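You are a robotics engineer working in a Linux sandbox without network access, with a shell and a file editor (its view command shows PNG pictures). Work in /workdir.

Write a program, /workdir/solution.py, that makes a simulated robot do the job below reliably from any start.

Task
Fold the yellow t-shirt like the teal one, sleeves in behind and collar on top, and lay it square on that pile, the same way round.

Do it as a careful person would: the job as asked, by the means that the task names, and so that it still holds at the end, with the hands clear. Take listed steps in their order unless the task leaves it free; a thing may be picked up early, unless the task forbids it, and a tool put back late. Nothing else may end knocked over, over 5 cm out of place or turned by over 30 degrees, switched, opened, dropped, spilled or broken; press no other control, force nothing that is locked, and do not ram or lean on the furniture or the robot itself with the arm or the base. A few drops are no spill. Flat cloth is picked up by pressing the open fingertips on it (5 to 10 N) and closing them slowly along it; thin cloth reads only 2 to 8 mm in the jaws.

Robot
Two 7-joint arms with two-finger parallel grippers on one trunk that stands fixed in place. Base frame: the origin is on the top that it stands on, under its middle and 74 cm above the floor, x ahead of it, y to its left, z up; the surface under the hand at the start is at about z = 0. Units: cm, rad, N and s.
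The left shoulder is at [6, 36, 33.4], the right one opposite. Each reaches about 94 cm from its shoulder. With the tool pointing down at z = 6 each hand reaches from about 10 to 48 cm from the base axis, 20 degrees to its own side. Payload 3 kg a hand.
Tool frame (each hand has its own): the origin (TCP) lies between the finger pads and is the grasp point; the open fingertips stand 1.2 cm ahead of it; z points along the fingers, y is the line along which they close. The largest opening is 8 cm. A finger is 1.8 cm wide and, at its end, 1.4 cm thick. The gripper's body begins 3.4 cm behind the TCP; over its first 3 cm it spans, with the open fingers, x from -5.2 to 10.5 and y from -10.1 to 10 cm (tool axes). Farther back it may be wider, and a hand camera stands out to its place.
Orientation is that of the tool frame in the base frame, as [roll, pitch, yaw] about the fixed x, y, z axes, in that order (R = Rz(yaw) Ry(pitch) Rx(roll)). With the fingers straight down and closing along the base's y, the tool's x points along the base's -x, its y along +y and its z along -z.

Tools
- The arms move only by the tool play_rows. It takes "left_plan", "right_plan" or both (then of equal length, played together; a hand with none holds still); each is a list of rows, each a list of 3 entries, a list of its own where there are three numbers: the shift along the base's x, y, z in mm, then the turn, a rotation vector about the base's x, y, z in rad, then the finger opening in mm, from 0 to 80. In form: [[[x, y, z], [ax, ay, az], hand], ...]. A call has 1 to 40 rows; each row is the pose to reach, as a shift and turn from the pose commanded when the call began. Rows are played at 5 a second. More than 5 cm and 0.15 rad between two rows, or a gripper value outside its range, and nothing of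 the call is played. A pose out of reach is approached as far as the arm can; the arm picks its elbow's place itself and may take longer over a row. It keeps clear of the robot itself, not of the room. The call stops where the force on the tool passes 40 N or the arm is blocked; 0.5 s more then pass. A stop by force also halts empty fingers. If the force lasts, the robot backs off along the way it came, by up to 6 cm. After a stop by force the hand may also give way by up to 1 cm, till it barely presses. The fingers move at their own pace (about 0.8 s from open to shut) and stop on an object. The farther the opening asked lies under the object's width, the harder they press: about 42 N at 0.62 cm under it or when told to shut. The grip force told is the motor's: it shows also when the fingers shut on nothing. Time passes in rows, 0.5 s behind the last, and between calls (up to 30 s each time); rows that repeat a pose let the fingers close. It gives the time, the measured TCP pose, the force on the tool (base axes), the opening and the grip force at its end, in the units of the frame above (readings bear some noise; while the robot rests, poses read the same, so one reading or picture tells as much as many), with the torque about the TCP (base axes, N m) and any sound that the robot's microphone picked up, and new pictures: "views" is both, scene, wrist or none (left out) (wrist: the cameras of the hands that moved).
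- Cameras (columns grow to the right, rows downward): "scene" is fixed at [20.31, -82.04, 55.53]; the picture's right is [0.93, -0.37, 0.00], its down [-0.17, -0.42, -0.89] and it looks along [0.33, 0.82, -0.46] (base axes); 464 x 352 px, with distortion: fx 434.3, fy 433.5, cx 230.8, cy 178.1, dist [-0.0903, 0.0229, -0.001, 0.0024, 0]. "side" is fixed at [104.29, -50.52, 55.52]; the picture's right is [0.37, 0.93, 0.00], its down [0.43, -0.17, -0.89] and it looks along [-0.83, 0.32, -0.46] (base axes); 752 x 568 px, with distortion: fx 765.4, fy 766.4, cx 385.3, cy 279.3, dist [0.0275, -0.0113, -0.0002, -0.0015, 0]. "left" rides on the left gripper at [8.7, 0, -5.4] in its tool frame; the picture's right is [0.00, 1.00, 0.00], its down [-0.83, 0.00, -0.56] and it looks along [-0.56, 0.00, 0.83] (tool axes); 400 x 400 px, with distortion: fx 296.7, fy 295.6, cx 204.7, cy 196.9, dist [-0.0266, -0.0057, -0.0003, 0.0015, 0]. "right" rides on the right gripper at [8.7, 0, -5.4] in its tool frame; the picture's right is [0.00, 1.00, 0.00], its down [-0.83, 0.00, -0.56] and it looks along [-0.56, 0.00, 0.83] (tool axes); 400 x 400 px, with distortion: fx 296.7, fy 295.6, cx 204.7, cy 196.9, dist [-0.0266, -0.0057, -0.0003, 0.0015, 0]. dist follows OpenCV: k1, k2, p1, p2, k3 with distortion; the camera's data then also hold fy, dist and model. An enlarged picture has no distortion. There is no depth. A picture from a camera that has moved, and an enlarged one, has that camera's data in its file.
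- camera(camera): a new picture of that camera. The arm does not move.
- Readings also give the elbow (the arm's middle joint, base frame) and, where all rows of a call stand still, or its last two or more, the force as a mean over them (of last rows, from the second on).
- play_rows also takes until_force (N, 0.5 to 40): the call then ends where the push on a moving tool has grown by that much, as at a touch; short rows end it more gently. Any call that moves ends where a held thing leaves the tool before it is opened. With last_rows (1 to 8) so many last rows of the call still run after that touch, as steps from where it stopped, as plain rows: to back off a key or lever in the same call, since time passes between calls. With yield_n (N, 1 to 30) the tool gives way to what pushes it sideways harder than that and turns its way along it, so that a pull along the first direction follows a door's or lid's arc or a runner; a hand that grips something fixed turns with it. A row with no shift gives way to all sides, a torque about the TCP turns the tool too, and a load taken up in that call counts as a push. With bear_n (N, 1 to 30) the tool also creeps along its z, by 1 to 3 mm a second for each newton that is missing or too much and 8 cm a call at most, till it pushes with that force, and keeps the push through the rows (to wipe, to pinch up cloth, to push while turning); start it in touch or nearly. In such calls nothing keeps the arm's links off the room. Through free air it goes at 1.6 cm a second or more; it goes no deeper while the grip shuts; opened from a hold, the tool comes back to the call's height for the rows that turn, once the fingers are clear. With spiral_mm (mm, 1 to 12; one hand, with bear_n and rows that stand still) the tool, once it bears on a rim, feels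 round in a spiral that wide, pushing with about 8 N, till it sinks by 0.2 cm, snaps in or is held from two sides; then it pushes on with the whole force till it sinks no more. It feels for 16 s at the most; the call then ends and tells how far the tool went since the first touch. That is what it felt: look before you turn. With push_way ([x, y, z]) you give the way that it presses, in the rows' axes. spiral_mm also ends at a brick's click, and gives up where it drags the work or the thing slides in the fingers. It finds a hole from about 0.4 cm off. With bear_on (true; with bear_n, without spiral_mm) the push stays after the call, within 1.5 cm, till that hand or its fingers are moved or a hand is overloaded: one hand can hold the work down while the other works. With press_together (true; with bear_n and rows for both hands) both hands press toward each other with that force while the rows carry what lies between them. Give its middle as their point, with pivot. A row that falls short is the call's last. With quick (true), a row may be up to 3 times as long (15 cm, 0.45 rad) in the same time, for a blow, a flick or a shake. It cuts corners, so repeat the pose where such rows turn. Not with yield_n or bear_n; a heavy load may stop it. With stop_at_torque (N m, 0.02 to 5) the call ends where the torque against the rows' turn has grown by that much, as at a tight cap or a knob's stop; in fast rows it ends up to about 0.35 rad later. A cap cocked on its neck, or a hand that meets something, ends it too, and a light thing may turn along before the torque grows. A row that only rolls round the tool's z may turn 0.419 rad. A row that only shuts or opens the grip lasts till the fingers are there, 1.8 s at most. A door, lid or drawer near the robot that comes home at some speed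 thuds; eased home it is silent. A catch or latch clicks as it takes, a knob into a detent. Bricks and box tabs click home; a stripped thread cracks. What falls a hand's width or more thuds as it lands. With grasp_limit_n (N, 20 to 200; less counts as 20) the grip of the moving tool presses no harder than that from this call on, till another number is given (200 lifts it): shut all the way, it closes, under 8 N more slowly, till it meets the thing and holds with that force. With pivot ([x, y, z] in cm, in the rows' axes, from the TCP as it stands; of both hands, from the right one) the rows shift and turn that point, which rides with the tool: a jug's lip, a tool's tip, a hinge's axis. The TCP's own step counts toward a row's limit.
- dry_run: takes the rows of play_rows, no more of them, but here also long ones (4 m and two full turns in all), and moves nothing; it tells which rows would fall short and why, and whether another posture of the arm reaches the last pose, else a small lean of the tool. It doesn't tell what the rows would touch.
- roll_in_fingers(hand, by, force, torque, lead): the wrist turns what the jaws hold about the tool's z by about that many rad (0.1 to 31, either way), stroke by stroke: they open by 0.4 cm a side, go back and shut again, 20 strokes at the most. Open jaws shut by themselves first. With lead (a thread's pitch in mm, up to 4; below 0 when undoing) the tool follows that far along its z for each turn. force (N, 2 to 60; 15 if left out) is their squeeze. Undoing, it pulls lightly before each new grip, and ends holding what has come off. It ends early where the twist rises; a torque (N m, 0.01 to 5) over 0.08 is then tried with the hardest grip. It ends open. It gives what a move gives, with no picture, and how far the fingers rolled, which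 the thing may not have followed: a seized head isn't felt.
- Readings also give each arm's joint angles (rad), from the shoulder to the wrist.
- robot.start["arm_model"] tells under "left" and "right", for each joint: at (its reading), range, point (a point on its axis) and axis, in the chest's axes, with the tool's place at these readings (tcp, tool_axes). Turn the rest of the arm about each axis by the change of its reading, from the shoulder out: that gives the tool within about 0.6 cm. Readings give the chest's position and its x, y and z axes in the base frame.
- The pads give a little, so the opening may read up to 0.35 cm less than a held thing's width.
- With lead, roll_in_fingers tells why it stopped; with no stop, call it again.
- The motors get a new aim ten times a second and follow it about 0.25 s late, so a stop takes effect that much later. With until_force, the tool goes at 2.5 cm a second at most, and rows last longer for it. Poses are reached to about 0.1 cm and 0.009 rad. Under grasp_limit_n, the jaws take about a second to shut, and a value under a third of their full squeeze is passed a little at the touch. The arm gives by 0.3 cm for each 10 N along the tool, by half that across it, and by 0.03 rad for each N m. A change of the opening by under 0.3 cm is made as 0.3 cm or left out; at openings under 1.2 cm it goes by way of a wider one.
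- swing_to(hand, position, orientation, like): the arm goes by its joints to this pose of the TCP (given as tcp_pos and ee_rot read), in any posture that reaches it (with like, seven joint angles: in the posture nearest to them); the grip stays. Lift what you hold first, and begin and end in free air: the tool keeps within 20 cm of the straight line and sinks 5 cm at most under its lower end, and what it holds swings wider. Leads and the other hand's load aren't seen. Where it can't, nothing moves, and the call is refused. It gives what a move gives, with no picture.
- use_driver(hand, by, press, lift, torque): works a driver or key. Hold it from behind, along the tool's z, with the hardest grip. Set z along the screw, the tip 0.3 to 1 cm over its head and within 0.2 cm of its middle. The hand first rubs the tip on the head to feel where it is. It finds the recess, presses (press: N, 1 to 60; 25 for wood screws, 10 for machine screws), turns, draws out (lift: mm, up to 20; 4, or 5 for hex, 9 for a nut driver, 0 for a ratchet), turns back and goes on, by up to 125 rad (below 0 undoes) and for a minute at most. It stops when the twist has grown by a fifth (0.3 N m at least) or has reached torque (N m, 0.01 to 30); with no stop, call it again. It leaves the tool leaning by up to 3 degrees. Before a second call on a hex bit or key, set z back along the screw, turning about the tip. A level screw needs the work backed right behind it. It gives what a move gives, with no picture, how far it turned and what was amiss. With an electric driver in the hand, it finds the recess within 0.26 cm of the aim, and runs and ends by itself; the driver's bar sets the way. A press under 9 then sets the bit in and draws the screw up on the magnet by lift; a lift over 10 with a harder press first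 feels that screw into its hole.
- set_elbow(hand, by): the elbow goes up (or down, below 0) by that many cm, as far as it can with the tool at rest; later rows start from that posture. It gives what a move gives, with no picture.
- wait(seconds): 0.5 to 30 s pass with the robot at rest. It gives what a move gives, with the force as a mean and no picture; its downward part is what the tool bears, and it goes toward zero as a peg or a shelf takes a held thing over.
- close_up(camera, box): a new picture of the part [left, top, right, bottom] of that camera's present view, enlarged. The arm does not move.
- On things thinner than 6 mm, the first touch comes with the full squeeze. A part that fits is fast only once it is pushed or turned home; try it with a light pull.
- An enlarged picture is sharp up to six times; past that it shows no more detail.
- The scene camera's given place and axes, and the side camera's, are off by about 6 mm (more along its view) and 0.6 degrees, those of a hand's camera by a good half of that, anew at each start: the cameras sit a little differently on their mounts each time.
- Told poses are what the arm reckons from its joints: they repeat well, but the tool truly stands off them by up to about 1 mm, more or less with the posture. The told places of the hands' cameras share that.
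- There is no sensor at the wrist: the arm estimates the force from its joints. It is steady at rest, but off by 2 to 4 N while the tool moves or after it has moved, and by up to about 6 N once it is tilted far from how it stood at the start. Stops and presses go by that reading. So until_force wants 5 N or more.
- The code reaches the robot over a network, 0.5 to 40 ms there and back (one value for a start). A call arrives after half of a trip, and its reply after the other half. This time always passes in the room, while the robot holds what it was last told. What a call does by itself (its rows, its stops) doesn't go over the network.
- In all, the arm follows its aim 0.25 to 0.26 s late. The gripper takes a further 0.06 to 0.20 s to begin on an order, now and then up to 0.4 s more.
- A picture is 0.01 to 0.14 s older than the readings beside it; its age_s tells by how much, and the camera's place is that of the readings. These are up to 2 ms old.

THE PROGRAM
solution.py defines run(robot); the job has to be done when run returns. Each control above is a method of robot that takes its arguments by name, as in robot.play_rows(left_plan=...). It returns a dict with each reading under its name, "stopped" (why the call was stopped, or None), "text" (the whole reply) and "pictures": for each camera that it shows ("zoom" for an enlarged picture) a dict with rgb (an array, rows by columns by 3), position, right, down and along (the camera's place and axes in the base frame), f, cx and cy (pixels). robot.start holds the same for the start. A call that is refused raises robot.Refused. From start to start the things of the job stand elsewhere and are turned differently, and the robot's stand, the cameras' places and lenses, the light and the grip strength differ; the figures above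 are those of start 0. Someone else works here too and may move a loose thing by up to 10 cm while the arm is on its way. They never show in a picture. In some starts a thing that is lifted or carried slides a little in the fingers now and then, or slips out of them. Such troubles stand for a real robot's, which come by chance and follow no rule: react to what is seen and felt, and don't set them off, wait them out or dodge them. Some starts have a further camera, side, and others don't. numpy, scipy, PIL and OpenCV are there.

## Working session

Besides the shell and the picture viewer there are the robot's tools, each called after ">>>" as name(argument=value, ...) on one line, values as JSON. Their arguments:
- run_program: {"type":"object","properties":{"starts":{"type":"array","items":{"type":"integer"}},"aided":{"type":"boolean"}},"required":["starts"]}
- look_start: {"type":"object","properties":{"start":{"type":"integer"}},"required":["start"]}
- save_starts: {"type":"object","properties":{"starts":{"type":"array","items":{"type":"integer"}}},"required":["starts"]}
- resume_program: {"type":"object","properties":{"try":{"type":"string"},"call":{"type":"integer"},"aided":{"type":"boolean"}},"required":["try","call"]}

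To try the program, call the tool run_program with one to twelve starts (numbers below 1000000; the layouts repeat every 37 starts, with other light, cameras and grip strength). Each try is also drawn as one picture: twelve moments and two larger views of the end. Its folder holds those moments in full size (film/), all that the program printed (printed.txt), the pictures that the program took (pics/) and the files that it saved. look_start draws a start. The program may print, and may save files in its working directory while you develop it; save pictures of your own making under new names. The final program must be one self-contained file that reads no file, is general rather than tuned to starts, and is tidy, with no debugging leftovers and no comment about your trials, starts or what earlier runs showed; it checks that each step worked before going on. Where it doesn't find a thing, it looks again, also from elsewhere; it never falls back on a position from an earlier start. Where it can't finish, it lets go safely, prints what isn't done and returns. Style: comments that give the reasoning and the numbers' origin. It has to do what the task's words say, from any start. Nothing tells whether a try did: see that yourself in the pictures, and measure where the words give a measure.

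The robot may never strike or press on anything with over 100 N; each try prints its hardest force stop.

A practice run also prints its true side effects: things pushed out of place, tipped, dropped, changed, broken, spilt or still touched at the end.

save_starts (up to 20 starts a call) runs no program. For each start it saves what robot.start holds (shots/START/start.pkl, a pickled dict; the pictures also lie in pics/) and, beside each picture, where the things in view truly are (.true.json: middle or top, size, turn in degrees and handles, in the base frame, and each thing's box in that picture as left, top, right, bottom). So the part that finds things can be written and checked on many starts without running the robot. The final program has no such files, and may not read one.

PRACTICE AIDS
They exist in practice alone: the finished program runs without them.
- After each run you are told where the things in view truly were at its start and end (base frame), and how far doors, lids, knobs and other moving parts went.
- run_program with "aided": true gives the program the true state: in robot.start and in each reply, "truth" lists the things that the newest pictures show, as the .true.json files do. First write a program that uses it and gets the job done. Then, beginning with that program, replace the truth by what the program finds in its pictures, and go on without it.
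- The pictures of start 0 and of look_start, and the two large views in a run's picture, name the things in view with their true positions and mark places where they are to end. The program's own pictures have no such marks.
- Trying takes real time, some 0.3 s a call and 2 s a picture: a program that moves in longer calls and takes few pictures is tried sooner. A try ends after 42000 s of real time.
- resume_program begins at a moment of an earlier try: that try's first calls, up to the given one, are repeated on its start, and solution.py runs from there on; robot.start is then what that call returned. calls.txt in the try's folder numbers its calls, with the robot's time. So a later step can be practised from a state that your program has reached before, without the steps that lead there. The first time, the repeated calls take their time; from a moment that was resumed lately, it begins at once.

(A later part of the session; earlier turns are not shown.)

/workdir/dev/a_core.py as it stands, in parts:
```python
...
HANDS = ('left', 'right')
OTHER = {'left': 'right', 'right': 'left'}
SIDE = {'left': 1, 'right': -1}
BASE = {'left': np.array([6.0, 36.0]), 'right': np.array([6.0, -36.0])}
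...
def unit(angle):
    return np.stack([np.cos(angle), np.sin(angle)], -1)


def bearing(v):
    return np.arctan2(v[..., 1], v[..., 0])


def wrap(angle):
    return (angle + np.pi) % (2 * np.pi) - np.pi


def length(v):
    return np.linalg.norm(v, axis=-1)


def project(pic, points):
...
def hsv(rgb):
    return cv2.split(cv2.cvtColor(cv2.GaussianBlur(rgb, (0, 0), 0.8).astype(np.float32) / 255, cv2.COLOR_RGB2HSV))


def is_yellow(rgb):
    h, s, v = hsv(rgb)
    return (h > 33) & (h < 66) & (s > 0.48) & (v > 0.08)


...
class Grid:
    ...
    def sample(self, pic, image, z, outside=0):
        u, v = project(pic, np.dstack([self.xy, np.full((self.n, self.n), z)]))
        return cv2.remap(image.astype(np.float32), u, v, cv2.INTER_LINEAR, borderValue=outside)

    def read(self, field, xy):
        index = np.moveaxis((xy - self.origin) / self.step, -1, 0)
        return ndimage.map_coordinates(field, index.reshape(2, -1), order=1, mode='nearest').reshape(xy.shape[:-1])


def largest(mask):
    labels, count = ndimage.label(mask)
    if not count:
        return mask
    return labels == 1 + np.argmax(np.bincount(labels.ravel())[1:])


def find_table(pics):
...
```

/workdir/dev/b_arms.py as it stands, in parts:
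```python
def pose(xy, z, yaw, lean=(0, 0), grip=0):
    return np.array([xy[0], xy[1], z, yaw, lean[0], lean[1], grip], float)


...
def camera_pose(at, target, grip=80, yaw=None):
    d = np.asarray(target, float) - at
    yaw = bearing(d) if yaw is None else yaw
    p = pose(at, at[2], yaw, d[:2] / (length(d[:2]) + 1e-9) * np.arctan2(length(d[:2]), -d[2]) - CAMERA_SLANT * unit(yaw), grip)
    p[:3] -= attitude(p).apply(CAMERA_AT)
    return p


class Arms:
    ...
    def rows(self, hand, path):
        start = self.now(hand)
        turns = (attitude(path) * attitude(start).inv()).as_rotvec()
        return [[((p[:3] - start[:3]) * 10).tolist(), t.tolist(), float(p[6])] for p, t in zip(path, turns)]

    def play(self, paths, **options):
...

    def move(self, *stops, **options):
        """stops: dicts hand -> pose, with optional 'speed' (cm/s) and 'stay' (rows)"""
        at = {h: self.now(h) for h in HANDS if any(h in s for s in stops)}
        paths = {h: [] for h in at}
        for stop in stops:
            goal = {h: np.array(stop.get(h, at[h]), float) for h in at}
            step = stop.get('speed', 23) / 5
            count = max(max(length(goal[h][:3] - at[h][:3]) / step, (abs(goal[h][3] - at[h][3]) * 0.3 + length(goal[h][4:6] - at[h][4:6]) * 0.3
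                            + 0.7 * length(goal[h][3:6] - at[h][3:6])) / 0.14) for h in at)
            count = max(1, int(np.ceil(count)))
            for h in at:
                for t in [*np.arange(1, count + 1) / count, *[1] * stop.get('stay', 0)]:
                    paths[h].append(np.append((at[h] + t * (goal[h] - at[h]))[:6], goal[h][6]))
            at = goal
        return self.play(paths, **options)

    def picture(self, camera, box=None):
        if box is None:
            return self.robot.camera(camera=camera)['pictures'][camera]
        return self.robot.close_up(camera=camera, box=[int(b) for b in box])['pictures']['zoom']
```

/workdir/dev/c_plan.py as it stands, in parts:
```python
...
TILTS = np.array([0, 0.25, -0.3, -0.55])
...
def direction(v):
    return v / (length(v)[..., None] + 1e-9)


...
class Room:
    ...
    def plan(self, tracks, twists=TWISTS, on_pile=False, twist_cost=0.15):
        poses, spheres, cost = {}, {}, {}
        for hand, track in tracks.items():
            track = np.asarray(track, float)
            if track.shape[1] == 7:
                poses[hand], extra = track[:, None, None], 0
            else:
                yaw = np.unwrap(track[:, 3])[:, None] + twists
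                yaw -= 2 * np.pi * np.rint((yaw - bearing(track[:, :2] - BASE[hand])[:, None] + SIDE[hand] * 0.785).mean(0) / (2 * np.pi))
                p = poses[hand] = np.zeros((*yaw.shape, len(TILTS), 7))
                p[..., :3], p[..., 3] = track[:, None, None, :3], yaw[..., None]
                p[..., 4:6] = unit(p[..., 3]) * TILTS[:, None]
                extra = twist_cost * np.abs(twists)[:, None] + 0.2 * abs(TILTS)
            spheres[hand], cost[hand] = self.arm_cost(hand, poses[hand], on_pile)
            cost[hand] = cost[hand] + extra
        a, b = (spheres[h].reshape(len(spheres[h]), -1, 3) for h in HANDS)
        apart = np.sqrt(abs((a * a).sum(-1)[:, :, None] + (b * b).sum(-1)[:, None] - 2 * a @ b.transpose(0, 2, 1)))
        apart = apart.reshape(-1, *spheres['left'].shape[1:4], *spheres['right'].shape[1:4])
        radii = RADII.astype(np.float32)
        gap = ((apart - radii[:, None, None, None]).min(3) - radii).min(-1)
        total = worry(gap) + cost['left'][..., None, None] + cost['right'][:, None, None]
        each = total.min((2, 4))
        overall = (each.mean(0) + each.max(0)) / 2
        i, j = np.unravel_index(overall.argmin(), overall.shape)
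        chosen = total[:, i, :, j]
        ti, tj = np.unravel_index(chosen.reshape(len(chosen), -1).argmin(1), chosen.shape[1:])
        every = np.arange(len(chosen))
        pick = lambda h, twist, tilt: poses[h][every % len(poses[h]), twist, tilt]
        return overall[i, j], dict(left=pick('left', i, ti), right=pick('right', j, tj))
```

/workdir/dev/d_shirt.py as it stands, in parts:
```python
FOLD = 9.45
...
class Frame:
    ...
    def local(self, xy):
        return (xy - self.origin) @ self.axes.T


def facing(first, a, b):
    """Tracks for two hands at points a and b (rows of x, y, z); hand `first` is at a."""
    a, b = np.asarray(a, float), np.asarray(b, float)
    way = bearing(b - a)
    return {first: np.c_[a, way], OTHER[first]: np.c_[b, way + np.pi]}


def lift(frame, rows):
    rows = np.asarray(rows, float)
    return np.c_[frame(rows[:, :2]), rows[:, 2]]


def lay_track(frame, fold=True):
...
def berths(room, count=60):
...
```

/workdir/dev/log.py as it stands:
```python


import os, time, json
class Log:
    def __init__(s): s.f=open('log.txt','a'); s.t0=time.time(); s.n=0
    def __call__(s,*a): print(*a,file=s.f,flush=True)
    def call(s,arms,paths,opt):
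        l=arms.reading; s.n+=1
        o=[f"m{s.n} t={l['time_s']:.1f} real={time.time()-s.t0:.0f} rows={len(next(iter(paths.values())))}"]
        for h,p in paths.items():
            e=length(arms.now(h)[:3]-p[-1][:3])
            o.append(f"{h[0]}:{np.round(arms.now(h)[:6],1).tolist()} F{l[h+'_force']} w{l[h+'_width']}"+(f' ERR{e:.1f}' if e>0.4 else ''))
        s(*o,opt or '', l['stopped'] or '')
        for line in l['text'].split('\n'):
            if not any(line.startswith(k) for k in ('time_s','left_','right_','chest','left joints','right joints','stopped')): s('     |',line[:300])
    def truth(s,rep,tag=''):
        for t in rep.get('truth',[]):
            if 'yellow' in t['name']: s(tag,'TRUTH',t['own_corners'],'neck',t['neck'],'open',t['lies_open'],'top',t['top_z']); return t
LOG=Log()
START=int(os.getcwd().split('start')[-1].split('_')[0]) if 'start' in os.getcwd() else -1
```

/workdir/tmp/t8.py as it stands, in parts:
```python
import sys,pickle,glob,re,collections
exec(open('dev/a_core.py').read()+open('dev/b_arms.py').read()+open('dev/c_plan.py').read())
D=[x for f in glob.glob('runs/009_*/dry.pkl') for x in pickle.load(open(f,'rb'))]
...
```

View /workdir/tmp/a.png

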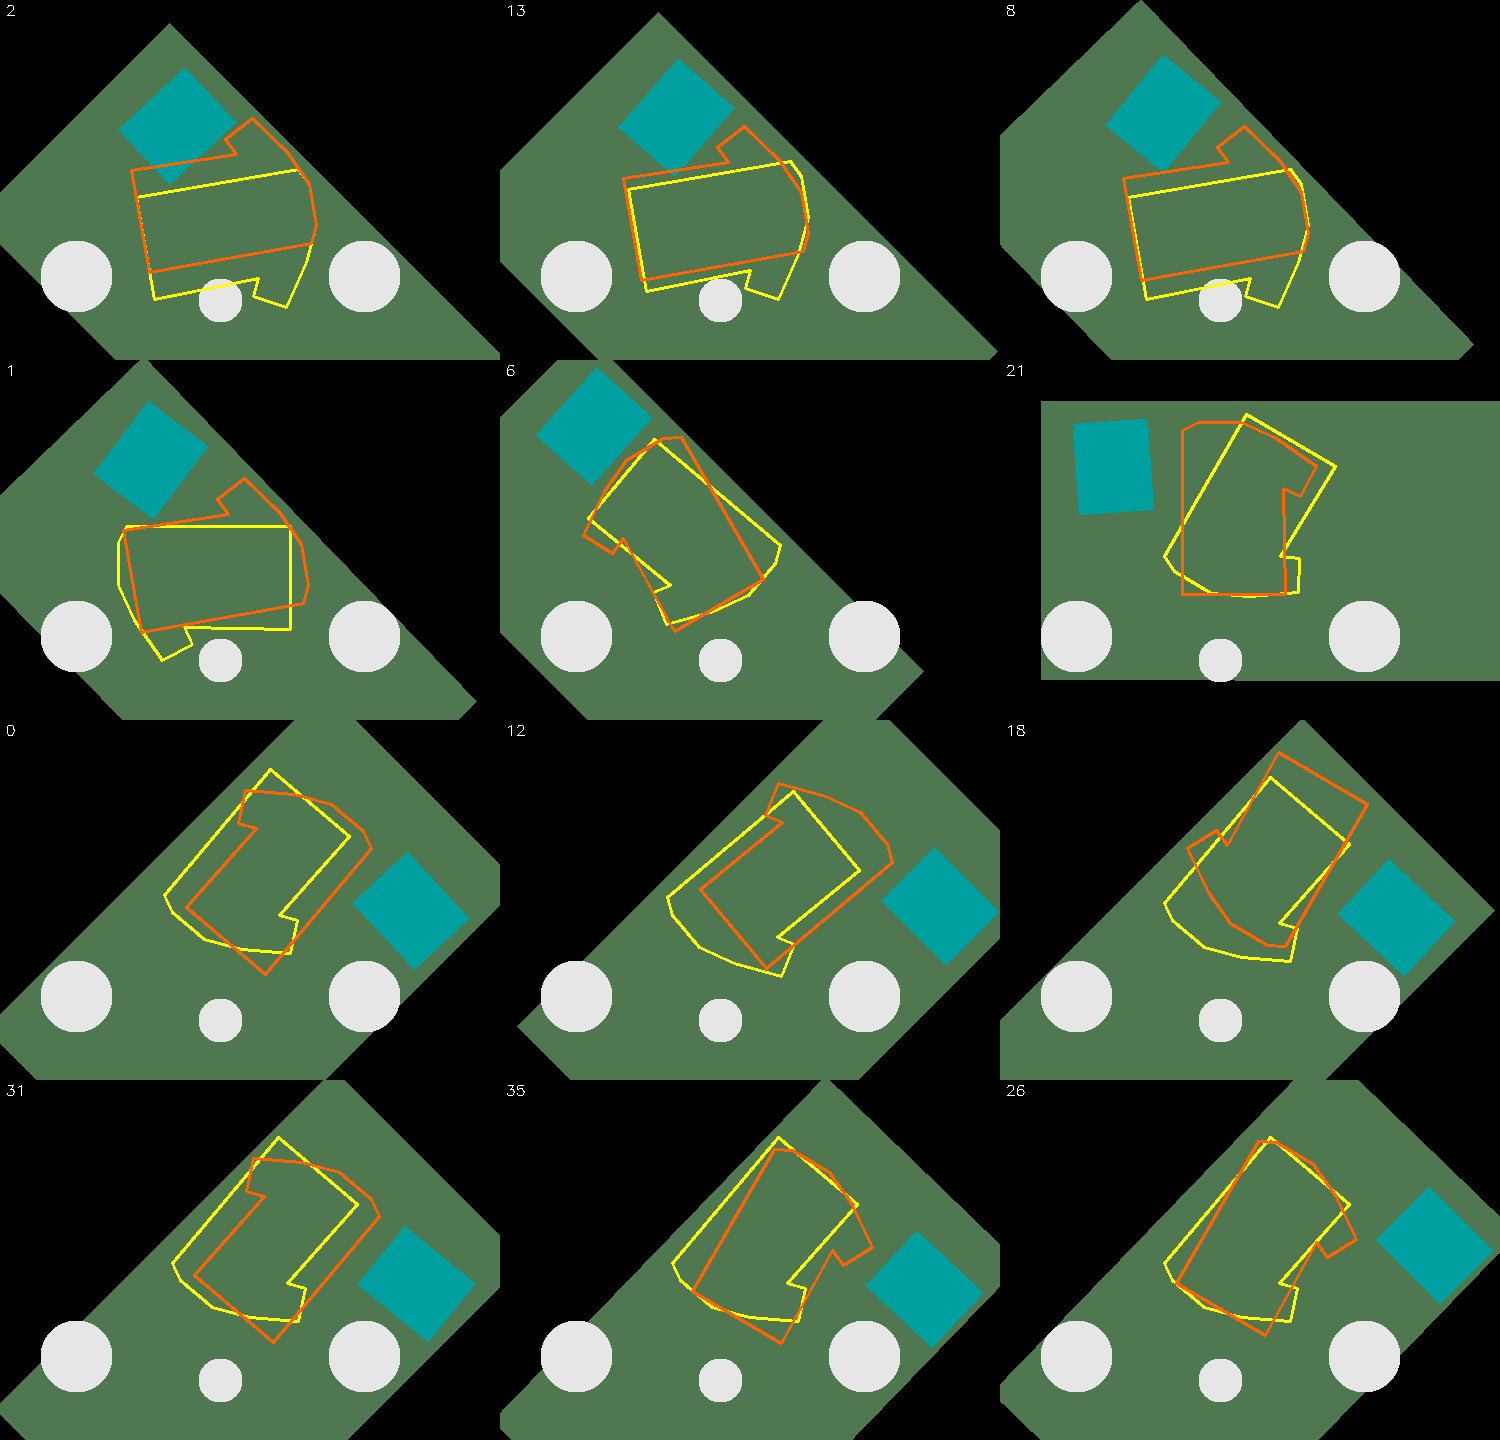

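```bash
cd /workdir && python3 - <<'EOF'
s=open('dev/c_plan.py').read()
s=s.replace("""                p[..., 4:6] = unit(p[..., 3]) * TILTS[:, None]
""","""                p[..., 4:6] = unit(p[..., 3]) * TILTS[:, None]
                p[..., :2] -= 1.2 * p[..., 4:6]
""")
open('dev/c_plan.py','w').write(s)
s=open('dev/b_arms.py').read()
i=s.index('    def move(self'); j=s.index('    def picture(')
s=s[:i]+'''    def paths(self, stops):
        """stops: dicts hand -> pose, with optional 'speed' (cm/s) and 'stay' (rows)"""
        at = {h: self.now(h) for h in HANDS if any(h in s for s in stops)}
        paths = {h: [] for h in at}
        for stop in stops:
            goal = {h: np.array(stop.get(h, at[h]), float) for h in at}
            step = stop.get('speed', 23) / 5
            count = max(max(length(goal[h][:3] - at[h][:3]) / step, length(goal[h][3:6] - at[h][3:6]) / 0.13) for h in at)
            count = max(1, int(np.ceil(count)))
            for h in at:
                for t in [*np.arange(1, count + 1) / count, *[1] * stop.get('stay', 0)]:
                    paths[h].append(np.append((at[h] + t * (goal[h] - at[h]))[:6], goal[h][6]))
            at = goal
        return paths

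    def move(self, *stops, **options):
        return self.play(self.paths(stops), **options)

    def can(self, *stops):
        paths = self.paths(stops)
        count = len(next(iter(paths.values())))
        keep = np.unique(np.linspace(0, count - 1, 40).round().astype(int))
        try:
            text = self.robot.dry_run(**{h + '_plan': self.rows(h, np.array(p)[keep]) for h, p in paths.items()})['text']
        except self.robot.Refused as e:
            LOG('   refused', e)
            return False
        if 'short' in text: LOG('   dry', count, text[:260].replace('\\n', ' | '))
        return 'short' not in text

'''+s[j:]
open('dev/b_arms.py','w').write(s)
EOF
cat > dev/x4.py <<'EOF'


def changed(p, z=None, grip=None):
    p = np.array(p, float)
    if z is not None: p[2] = z
    if grip is not None: p[6] = grip
    return p


def stops_of(poses, **extra):
    return [dict({h: p[k] for h, p in poses.items()}, **extra) for k in range(len(next(iter(poses.values()))))]


def swing(start, goal, base, t):
    """A pose between two, round the arm's own base."""
    p = start + t * (goal - start)
    a, b = start[:2] - base, goal[:2] - base
    r = length(a) + t * (length(b) - length(a))
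    p[:2] = base + r * unit(bearing(a) + t * wrap(bearing(b) - bearing(a)))
    p[6] = goal[6]
    return p


def carry(a0, b0, a1, b1, count=3):
    """Points between two holds that keep the hands' distance."""
    t = np.arange(1, count + 1)[:, None] / (count + 1)
    a, b = a0 + t * (a1 - a0), b0 + t * (b1 - b0)
    d0, d1 = (b0 - a0)[:2], (b1 - a1)[:2]
    half = (length(d0) + t * (length(d1) - length(d0))) / 2 * unit(bearing(d0) + t[:, 0] * wrap(bearing(d1) - bearing(d0)))
    middle = (a + b)[:, :2] / 2
    a[:, :2], b[:, :2] = middle - half, middle + half
    return a, b


PARK = {h: pose((32, 48 * SIDE[h]), 42, -SIDE[h] * 0.8, grip=80) for h in HANDS}


class Job:
    def __init__(s, robot):
        s.robot = robot; s.A = Arms(robot)

    def transit(s, goal):
        A = s.A
        now = {h: A.now(h) for h in goal}
        up = {h: changed(p, max(p[2], 14)) for h, p in now.items()}
        top = {h: changed(p, max(p[2], 12)) for h, p in goal.items()}
        def leg(a, b): return [{h: swing(a[h], b[h], BASE[h], t) for h in a} for t in (0.34, 0.67, 1)]
        first = [up] if any(p[2] < 13 for p in now.values()) else []
        yield first + leg(up, top)
        mid = {h: swing(up[h], top[h], BASE[h], 0.5) for h in goal}
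        for h in mid: mid[h][:2] = BASE[h] + 38 * unit(bearing(mid[h][:2] - BASE[h]) + SIDE[h] * 0.35); mid[h][2] = 35; mid[h][4:6] = 0
        yield first + leg(up, mid) + leg(mid, top)

    def route(s, goal, then=()):
        for way in s.transit(goal):
            if s.A.can(*way, *then): return way
        return None

    def go(s, goal, **o):
        way = s.route(goal) or next(s.transit(goal))
        return s.A.move(*way, **o)

    def look(s, target, tag=''):
        goal = {h: camera_pose(np.array([target[0] * 0.5 + 15, target[1] * 0.6 + 27 * SIDE[h], 56]), [*target[:2], 0]) for h in HANDS}
        s.go(goal, views='wrist')
        s.pics = list(s.A.reading['pictures'].values()); s.y = LOG.truth(s.A.reading, 'LOOK ' + tag)
        s.grid = Grid(target, 45, 0.25)
        m = [s.grid.sample(p, is_yellow(p['rgb']) | is_print(p['rgb']), 0.6) for p in s.pics]
        s.mask = ndimage.binary_fill_holes(largest(ndimage.gaussian_filter(sum(m) / len(m), 2) > 0.5))
        s.pts = s.grid.xy[s.mask]

    def pinch(s, poses, opening, way, z=2.2, others={}):
        A = s.A
        A.move(*way, {h: changed(p, z + 3, opening) for h, p in poses.items()}, dict({h: changed(p, z, opening) for h, p in poses.items()}, speed=8))
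        A.play({h: [changed(p, z, opening)] * 2 + [changed(p, z, 0)] * 2 for h, p in poses.items()}, bear_n=7, push_way=[0, 0, -1])

    def release(s, hands, opening=35):
        n = {h: s.A.now(h) for h in hands}
        s.A.move(dict({h: changed(p, grip=opening) for h, p in n.items()}), {h: changed(p, p[2] + 11, opening) for h, p in n.items()})

    def two(s, options, opening, z=2.2, speed=20, tag=''):
        """options: (cost, tracks, info); the first keyframe is the pinch"""
        rated = sorted(((c + pc, poses, info) for c, tracks, info in options for pc, poses in [s.room.plan(tracks)]), key=lambda r: r[0])
        for cost, poses, info in rated[:8]:
            stops = stops_of(poses, speed=speed)
            way = s.route({h: changed(stops[0][h], grip=opening) for h in HANDS}, stops)
            LOG(tag, 'cost', round(cost, 2), info, 'ok' if way else 'NO')
            if way: break
        else:
            cost, poses, info = rated[0]; stops = stops_of(poses, speed=speed)
            way = next(s.transit({h: changed(stops[0][h], grip=opening) for h in HANDS}))
        s.pinch({h: stops[0][h] for h in HANDS}, opening, way, z)
        return stops[1:], info


def is_print(rgb):
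    h, s, v = hsv(rgb)
    return ((h < 16) | (h > 345) | ((h > 85) & (h < 150))) & (s > 0.5) & (v > 0.1)


def lay_from(a0, b0, a, b):
    """pinch points a0, b0 (xy) -> lift -> carry -> lay keyframes a, b"""
    a0, b0 = np.append(a0, 1.5), np.append(b0, 1.5)
    a1, b1 = a0 + [0, 0, 20], b0 + [0, 0, 20]
    ca, cb = carry(a1 + [0, 0, 22], b1 + [0, 0, 18], a[0], b[0], 2)
    return np.vstack([a0, a1, ca, a]), np.vstack([b0, b1, cb, b])


def run(robot):
    k = STARTS.index(START)
    J = Job(robot); A = J.A; y = LOG.truth(robot.start)
    teal = [t for t in robot.start['truth'] if 'teal' in t['name']][0]
    A.move(dict(left=camera_pose(np.array([33, 24, 72]), [40, 24, 0]), right=camera_pose(np.array([33, -24, 72]), [40, -24, 0])), views='wrist')
    ways, edges = find_table(list(A.reading['pictures'].values()))
    room = J.room = Room(ways, edges, teal['centre'][:2], np.radians(teal['yaw'] + 90))
    B = berths(room, 50)
    second = (1, 0, 3)[k % 3]; opening = (30, 22)[(k // 3) % 2]
    LOG('second', second, 'opening', opening)
    tip = np.array(y['own_corners'][2][:2]); d = direction(np.array(y['centre'][:2]) - tip)
    one = [(*(tip + d), 1.5, bearing(d))]
    holder = min(HANDS, key=lambda h: room.plan({h: one, OTHER[h]: [PARK[OTHER[h]]]})[0]); free = OTHER[holder]
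    berth = B[0]
    if second == 1:
        berth = ([b for b in B if b[3][0][1] == holder and b[1].sign == -1] or [b for b in B if b[3][0][1] == holder] or B)[0]
    F = berth[1]; LOG('berth', round(berth[0], 2), F([0, -21.5]).round(), round(np.degrees(F.angle)), F.sign, 'holder', holder)
    e = 1 if berth[3][0][1] == holder else -1
    C = lambda x, t, z: np.append(F([x, -21.5 + e * t]), z)
    head = F.angle + (np.pi if e > 0 else 0)
    track = one + [(*(tip + d), 22, bearing(d)), (*C(0, -8, 56), head), (*C(0, -14, 49), head), (*C(0, 19, 22 if second != 1 else 16), head)]
    _, p = room.plan({holder: track[:2], free: [PARK[free]]}); g = p[holder]
    _, p = room.plan({holder: track[2:], free: [PARK[free]]}); c = p[holder]
    J.pinch({holder: g[0]}, 35, J.route({holder: changed(g[0], grip=35), free: PARK[free]}) or [{holder: changed(g[0], 12, 35)}], 1.8)
    A.move({holder: g[1]}, {holder: changed(g[1], 40)}, *[{holder: q} for q in c])
    cam = C(0, -26, 45); J.go({free: camera_pose(cam, C(0, -8, 0))}, views='wrist'); y = LOG.truth(A.reading, 'CONE')
    tip = np.array(y['own_corners'][second][:2])
    d = direction(A.now(holder)[:2] - tip) if second != 1 else direction(direction(A.now(holder)[:2] - tip) * 0.5 + direction(np.array(y['own_corners'][0][:2]) - tip) * 0.5 + direction(np.array(y['centre'][:2]) - tip))
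    _, p = room.plan({free: [(*(tip + 1.2 * d), 1.5, head + np.pi)], holder: [A.now(holder)]}); g = p[free][0]
    J.pinch({free: g}, 35, J.route({free: changed(g, grip=35)}) or [{free: changed(g, 12, 35)}], 1.8)
    if second == 1:
        a, b = lay_track(F)
    else:
        span = 47 if second == 0 else 43
        a, b = (np.array([C(x, t * span / 2, z) for x, z in ((-34, 35), (-14, 17), (2, 5), (7, 2.2))]) for t in (1, -1))
    ca, cb = carry(A.now(holder)[:3] + [0, 0, 15], g[:3] + [0, 0, 25], a[0], b[0], 2)
    _, p = room.plan(facing(holder, np.vstack([ca, a]), np.vstack([cb, b])))
    st = stops_of(p, speed=20); A.can(*st)
    A.move({free: changed(g, 12)}, *st[:3], views='both'); LOG.truth(A.reading, 'HANG')
    A.move(*st[3:]); J.release(HANDS)
    centre = F([0, -21.5]); J.look(centre, 'first')
    side = 1 if second == 1 else 0
    for cycle in range(2):
        c = np.array(J.y['own_corners'])[:, :2]; neck = np.array(J.y['neck'][:2])
        if side and (F.sign == (-1 if side == 1 else 1)): break
        side = 1 if side == 2 else 2
        S, H = (c[2], c[1]) if side == 1 else (c[3], c[0])
        mid = J.pts.mean(0)
        S = S + 1.2 * direction(mid - S); H = H + 1.4 * direction(mid - H)
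        options = []
        for b in B[:14]:
            wrong = b[1].sign != (-1 if side == 1 else 1)
            options.append((b[0] - b[3][0][0] + 3 * wrong, facing(b[3][0][1], *lay_from(S, H, *lay_track(b[1]))), (b[1], wrong)))
        st, (F, wrong) = J.two(options, opening, tag='LAY')
        LOG('berth', F([0, -21.5]).round(), round(np.degrees(F.angle)), F.sign, 'origin', F.origin.round(1))
        A.move(*st[:4], views='both'); LOG.truth(A.reading, 'HANG')
        A.move(*st[4:-3], *[dict(q, speed=12) for q in st[-3:]], views='wrist'); J.release(HANDS)
        centre = F([0, -21.5]); J.look(centre, 'laid')
    # far fold
    c = np.array(J.y['own_corners'])[:, :2]; neck = np.array(J.y['neck'][:2])
    S, H = (c[3], c[0]) if side == 1 else (c[2], c[1])
    q = F.local(J.pts); ys = np.arange(-38, -8, 1.0); xs = np.array([q[abs(q[:, 1] - v) < 0.5, 0].max(initial=0) for v in ys])
    sl, x0 = np.polyfit(ys, xs, 1); up = direction(F([x0, 0]) - F([x0 - sl, -1]))
    G = Frame(F([x0, 0]), bearing(up), F.sign); G = Frame(G([-FOLD, G.local(J.pts)[:, 1].max()]), G.angle, G.sign)
    ls, lh = G.local(S) + [1.0, -0.4], G.local(H) + [1.0, 1.2]; LOG('far corners', ls.round(1), lh.round(1), 'neck', G.local(neck).round(1), 'slope', round(sl, 3))
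    a, b = [lift(G, [(x, v, 1.5), (x * 0.7 - 0.3 * FOLD, v, 1.5 + 0.6 * (-x - FOLD)), (-FOLD, v, 1.5 + 0.85 * (-x - FOLD)), (-x - 2 * FOLD, v, 2.5)]) for x, v in (ls, lh)]
    st, _ = J.two([(0, facing(h, a, b), h) for h in HANDS], opening, speed=12, tag='FAR')
    A.move(*st, views='wrist'); J.release(HANDS); J.look(centre, 'strip')
    # half fold
    q = G.local(J.pts); top, bottom = q[:, 1].max(), np.percentile(q[:, 1], 0.5)
    band = lambda v: q[abs(q[:, 1] - v) < 1, 0]
    tm = (band(top - 6).max() + band(top - 6).min()) / 2; tw = np.ptp(band(top - 6)) / 2; bm = (band(bottom + 3).max() + band(bottom + 3).min()) / 2
    LOG('strip top', round(top, 1), 'bottom', round(bottom, 1), 'widths', [round(np.ptp(band(v)), 1) for v in np.linspace(top - 5, bottom + 2, 6)])
    ends = []
    for sg in (1, -1):
        x = tm + sg * (tw - 1.8); v0 = q[abs(q[:, 0] - x) < 0.5, 1].max() - 1.5; v1 = bottom + (top - v0) - 2
        r = (v0 - v1) / 2
        ends.append(lift(G, [(x + (bm - tm) * t, v0 + (v1 - v0) * t, z) for t, z in ((0, 1.5), (0.2, 0.6 * r), (0.5, 0.88 * r), (0.8, 0.6 * r), (1, 3.2))]))
    st, _ = J.two([(0, facing(h, *ends), h) for h in HANDS], 40, z=2.5, speed=16, tag='HALF')
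    A.move(*st, views='wrist'); J.release(HANDS, 40); centre = G([0, -32]); J.look(centre, 'packet')
    # transfer
    q = G.local(J.pts); LOG('packet', np.ptp(q, axis=0).round(1))
    v = k // 3; opening = (40, 60, 60, 40)[v]; across = v == 3
    x = (np.percentile(q[:, 0], 1) + np.percentile(q[:, 0], 99)) / 2; fold = q[abs(q[:, 0] - x) < 2, 1].max()
    inset = (1.2, 2.0, 1.5, 1.5)[v]
    g = G([x, fold - inset]); P = Frame(room.pile, room.collar, 1); L = 22.9 - inset
    head0 = G.angle + np.pi; head1 = head0 + wrap(room.collar - head0)
    track = [(*g, 2, head0), (*G([x, fold - inset - 2]), 14, head0), (*G([x, fold - 8]), 30, head0)] + [(*P([0, 11.45 - t]), 4.2 + z, head1) for t, z in ((-8, 26), (-6, L - 2), (4, L - 4), (L - 7, 8), (L, 2.6))]
    tw = (0, np.pi) if across else (-np.pi / 2, np.pi / 2)
    cost, hand, p = min(((c, h, p) for h in HANDS for c, p in [room.plan({h: track, OTHER[h]: [PARK[OTHER[h]]]}, tw, True)]), key=lambda r: r[0])
    p = p[hand]; LOG('transfer', hand, round(cost, 2), p[:, 3:6].round(2).tolist())
    if v == 2: p[0, 4:6] += 0.2 * unit(head0 + np.pi)
    way = J.route({hand: changed(p[0], grip=opening), OTHER[hand]: PARK[OTHER[hand]]}, [{hand: q} for q in p]) or next(J.transit({hand: changed(p[0], grip=opening), OTHER[hand]: PARK[OTHER[hand]]}))
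    J.pinch({hand: p[0]}, opening, way, 3.0)
    A.move(*[{hand: q, 'speed': 15} for q in p[1:3]], views='both')
    if hand == 'right': J.go({'left': camera_pose(np.array([*(p[2][:2] + [-5, 38]), 32]), p[2][:3] - [0, 0, 12])}, views='wrist')
    A.move({hand: p[3]}, *[{hand: q, 'speed': 12} for q in p[4:]], views='both'); J.release([hand], opening)
    J.go({hand: camera_pose(np.array([*room.pile, 48]) + [4, 0, 0], [*room.pile, 0], yaw=bearing(room.pile - BASE[hand]))}, views='both'); LOG.truth(A.reading, 'END')


STARTS = [0, 3, 4, 7, 9, 11, 12, 14, 17, 21, 26, 31]
EOF
cat dev/a_core.py dev/log.py dev/b_arms.py dev/c_plan.py dev/d_shirt.py dev/x4.py > solution.py; python3 -c "import solution"; rm -f log.txt
```

```text
(no output)
```

```bash
cd /workdir && cat > tmp/mock.py <<'EOF'
import sys,os,pickle,time,numpy as np,cv2
from scipy.spatial.transform import Rotation as R
sys.path.insert(0,'/workdir')
L=pickle.load(open('/workdir/tmp/layouts.pkl','rb')); L[25].update(ways=L[26]['ways'],edges=L[26]['edges'])
class Refused(Exception): pass
class Mock:
    Refused=Refused
    def __init__(s,n,sol):
        s.sol=sol; d=pickle.load(open(f'/workdir/shots/{n%37}/start.pkl','rb')); s.l=L[n%37]; s.t=0; s.cam=d['pictures']['left']
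        s.e=s.l['edges'].copy()
        if n%37==21: s.e[2]=5
        elif s.l['pile'][1]<0: s.e[1]=120-s.e[3]
        else: s.e[2]=120-s.e[0]
        s.p={h:np.array(d[h+'_tcp_pos']) for h in('left','right')}; s.r={h:R.from_euler('xyz',d[h+'_ee_rot']) for h in s.p}; s.w={h:8.0 for h in s.p}
        s.y=dict(s.l['heap']); s.poly=np.array(s.y['corners'])[:,:2]; s.start=dict(d,truth=s.truth()); s.pinches=0
    def truth(s): return [s.y,dict(name='folded teal t-shirt',centre=[*s.l['pile'],3.1],yaw=np.degrees(s.l['collar'])-90)]
    def pic(s,h,box=None):
        M=s.r[h].as_matrix(); c=dict(position=s.p[h]+M@[8.7,0,-5.4],right=M@[0,1,0],down=M@[-.829,0,-.56],along=M@[-.56,0,.829],f=296.7,cx=200,cy=200)
        if box is not None:
            k=400/(box[2]-box[0]); c.update(f=c['f']*k,cx=(200-box[0])*k,cy=(200-box[1])*k)
        v,u=np.indices((400,400)); d=c['along']+((u-c['cx'])/c['f'])[...,None]*c['right']+((v-c['cy'])/c['f'])[...,None]*c['down']
        P=(c['position']+d*(-c['position'][2]/np.minimum(d[...,2:],-1e-3)))[...,:2]
        im=np.zeros((400,400,3),np.uint8); im[:]=(120,100,80); im[(P@s.l['ways'].T<s.e).all(-1)]=(90,120,95)
        def fill(poly,z,col):
            u,v=s.sol.project(c,np.c_[poly,np.full(len(poly),z)]); cv2.fillPoly(im,[np.int32(np.c_[u,v])],col)
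        a=s.l['collar']; ax=np.array([[np.cos(a),np.sin(a)],[-np.sin(a),np.cos(a)]])
        fill(s.l['pile']+np.array([(11.4,5),(10,9.4),(-11.4,9.4),(-11.4,-9.4),(10,-9.4),(11.4,-5),(9.5,0)])@ax,4,(40,120,125)); fill(s.poly,0.3,(190,160,50))
        return dict(c,rgb=im)
    def reply(s,cams=()):
        o=dict(time_s=s.t,stopped=None,text='',pictures={h:s.pic(h) for h in cams},truth=s.truth())
        for h in s.p: o.update({h+'_tcp_pos':s.p[h].round(2).tolist(),h+'_ee_rot':s.r[h].as_euler('xyz').tolist(),h+'_width':s.w[h],h+'_force':[0,0,0]})
        return o
    def dry_run(s,**k): return dict(text='every row is in reach')
    def camera(s,camera): return s.reply([camera])
    def close_up(s,camera,box): return dict(s.reply(),pictures=dict(zoom=s.pic(camera,box)))
    def wait(s,seconds): s.t+=seconds; return s.reply()
    def play_rows(s,views=None,**k):
        hs=[h for h in s.p if h+'_plan' in k]; opened=[]
        for h in hs:
            rows=k[h+'_plan']; assert 1<=len(rows)<=40
            last=(np.zeros(3),R.identity())
            for a,b,g in rows:
                a=np.array(a)/10; b=R.from_rotvec(b); assert 0<=g<=80
                assert np.linalg.norm(a-last[0])<=5*(3 if k.get('quick') else 1) and (b*last[1].inv()).magnitude()<=0.15*(3 if k.get('quick') else 1),('row',a-last[0],(b*last[1].inv()).magnitude())
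                last=(a,b)
            if s.w[h]<1 and g>10: opened.append(s.p[h].copy())
            s.p[h]=s.p[h]+a; s.r[h]=b*s.r[h]; s.w[h]=max(g/10,0.4)
            if 'bear_n' in k: s.p[h][2]=1.5
        s.t+=len(rows)*0.2+0.5+(2.5 if 'bear_n' in k else 0)
        if opened: s.released(opened)
        return s.reply(hs if views in('wrist','both') else ())
    def released(s,pts): pass
def go(n,cls=Mock):
    d=f'/workdir/tmp/mock/x_start{n}'; os.makedirs(d,exist_ok=True); os.chdir(d)
    if os.path.exists('log.txt'): os.remove('log.txt')
    sys.modules.pop('solution',None); import solution
    m=cls(n,solution); t=time.time(); solution.run(m); print(n,'sim',round(m.t),'cpu',round(time.time()-t,1))
class Flat(Mock):
    def released(s,pts):
        S=s.sol; fr=sys._getframe(2)
        while fr and 'F' not in fr.f_locals: fr=fr.f_back
        F=fr.f_locals['F']; s.poly=F(np.r_[S.HALF_OUTLINE*[-1,1],[(9.45,-43),(9.45,-2),(5.3,0)]])
        s.y=dict(s.y,own_corners=[[*F(p),0] for p in((-16.3,-43),(-16.3,-43),(-24,-11),(-24,-11))],neck=[*F([0,-2]),0])
if __name__=='__main__':
    for n in sys.argv[1:]: go(int(n),Flat)
EOF
python3 tmp/mock.py 0 3 4 7 9 11 12 14 17 21 26 31; grep -hv "^m\|TRUTH" tmp/mock/x_start{0,3,21,31}/log.txt | cut -c1-250
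```

```text
0 sim 96 cpu 3.3
3 sim 122 cpu 3.9
4 sim 121 cpu 5.1
7 sim 98 cpu 5.4
9 sim 123 cpu 6.7
11 sim 120 cpu 6.1
12 sim 98 cpu 4.9
14 sim 119 cpu 5.9
17 sim 120 cpu 8.2
21 sim 100 cpu 7.0
26 sim 120 cpu 8.8
31 sim 120 cpu 7.9
     | 
second 1 opening 30
berth 0.92 [42. -6.] 310 -1 holder right
     | 
     | 
     | 
     | 
     | 
     | 
     | 
     | 
     | 
     | 
far corners [-22.9 -11.4] [-15.2 -41.8] neck [ 0.1 -1.9] slope 0.002
FAR cost 0.23 right ok
     | 
     | 
     | 
     | 
     | 
strip top -0.1 bottom -42.7 widths [np.float64(26.0), np.float64(33.0), np.float64(29.0), np.float64(25.3), np.float64(25.5), np.float64(25.6)]
HALF cost 0.09 left ok
     | 
     | 
     | 
     | 
     | 
packet [33.1 42.9]
transfer right 0.31 [[0.7, 0.0, 0.0], [0.7, 0.0, 0.0], [0.7, 0.0, 0.0], [-0.82, 0.0, -0.0], [-0.82, 0.0, -0.0], [-0.82, -0.2, 0.22], [-0.82, -0.38, 0.4], [-0.82, -0.38, 0.4]]
     | 
     | 
     | 
     | 
     | 
     | 
     | 
     | 
second 0 opening 30
berth 0.35 [40. -6.] 140 1 holder right
     | 
     | 
     | 
     | 
     | 
     | 
     | 
     | 
     | 
     | 
LAY cost 0.43 (<solution.Frame object at 0x7f54c1c2a970>, False) ok
     | 
     | 
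berth [40. -6.] 140 1 origin [23.5  7.8]
     | 
     | 
     | 
     | 
far corners [-23.  -11.4] [-15.3 -41.8] neck [ 0. -2.] slope 0.0
FAR cost 0.15 left ok
     | 
     | 
     | 
     | 
     | 
strip top 0.0 bottom -42.7 widths [np.float64(25.8), np.float64(33.1), np.float64(25.3), np.float64(25.5), np.float64(25.6), np.float64(25.7)]
HALF cost 0.07 left ok
     | 
     | 
     | 
     | 
     | 
packet [33.1 42.9]
transfer right 0.28 [[0.87, 0.0, 0.0], [0.87, 0.0, 0.0], [0.87, 0.0, 0.0], [2.3, -0.0, 0.0], [2.3, -0.0, 0.0], [2.3, -0.0, 0.0], [2.3, -0.17, 0.19], [2.3, -0.17, 0.19]]
     | 
     | 
     | 
     | 
     | 
     | 
     | 
     | 
second 1 opening 22
berth 0.6 [38. -2.] 0 -1 holder left
     | 
     | 
     | 
     | 
     | 
     | 
     | 
     | 
     | 
     | 
far corners [-22.8 -11.2] [-15.1 -41.6] neck [ 0.2 -1.8] slope -0.0
FAR cost 0.06 right ok
     | 
     | 
     | 
     | 
     | 
strip top 0.0 bottom -42.5 widths [np.float64(26.0), np.float64(32.8), np.float64(25.0), np.float64(25.2), np.float64(25.2), np.float64(25.5)]
HALF cost 0.18 left ok
     | 
     | 
     | 
     | 
     | 
packet [32.8 42.8]
transfer left 0.03 [[-3.14, -0.0, -0.0], [-3.14, -0.0, -0.0], [-3.14, -0.0, -0.0], [-3.07, -0.0, -0.0], [-3.07, -0.25, -0.02], [-3.07, -0.0, -0.0], [-3.07, -0.0, -0.0], [-3.07, -0.0, -0.0]]
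     | 
     | 
     | 
     | 
     | 
     | 
     | 
second 3 opening 22
berth 0.71 [38. -8.] 140 1 holder right
     | 
     | 
     | 
     | 
     | 
     | 
     | 
     | 
     | 
     | 
LAY cost 0.78 (<solution.Frame object at 0x7f54c12148a0>, False) ok
     | 
     | 
berth [38. -8.] 140 1 origin [21.5  5.8]
     | 
     | 
     | 
     | 
far corners [-22.9 -11.3] [-15.3 -41.7] neck [ 0.1 -2. ] slope -0.003
FAR cost 0.18 left ok
     | 
     | 
     | 
     | 
     | 
strip top 0.0 bottom -42.6 widths [np.float64(26.0), np.float64(33.0), np.float64(25.3), np.float64(25.4), np.float64(25.6), np.float64(25.7)]
HALF cost 0.09 left ok
     | 
     | 
     | 
     | 
     | 
packet [33.  42.9]
transfer right 18.08 [[-0.7, 0.0, -0.0], [-0.7, 0.0, -0.0], [-0.7, 0.0, -0.0], [0.89, 0.0, 0.0], [0.89, -0.19, -0.23], [0.89, -0.35, -0.43], [0.89, -0.35, -0.43], [0.89, 0.16, 0.19]]
     | 
     | 
     | 
     | 
     | 
     | 
     | 
```

```bash
cd /workdir && sed -i 's/^STARTS = .*/STARTS = [0, 31, 4, 7, 9, 11, 12, 14, 17, 21, 26, 3]/' dev/x4.py && sed -i "s/if not any(line.startswith/if line and not any(line.startswith/" dev/log.py && cat dev/a_core.py dev/log.py dev/b_arms.py dev/c_plan.py dev/d_shirt.py dev/x4.py > solution.py; python3 tmp/mock.py 31 3 && grep -h transfer tmp/mock/x_start{3,31}/log.txt | cut -c1-100
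```

```text
31 sim 121 cpu 8.6
3 sim 120 cpu 7.8
transfer right 0.15 [[-0.7, 0.0, -0.0], [-0.7, 0.0, -0.0], [-0.7, 0.0, -0.0], [0.73, 0.0, 0.0], [0.7
transfer right 1.41 [[0.87, 0.0, 0.0], [0.87, 0.0, 0.0], [0.87, 0.0, 0.0], [2.46, -0.0, 0.0], [2.46,
```

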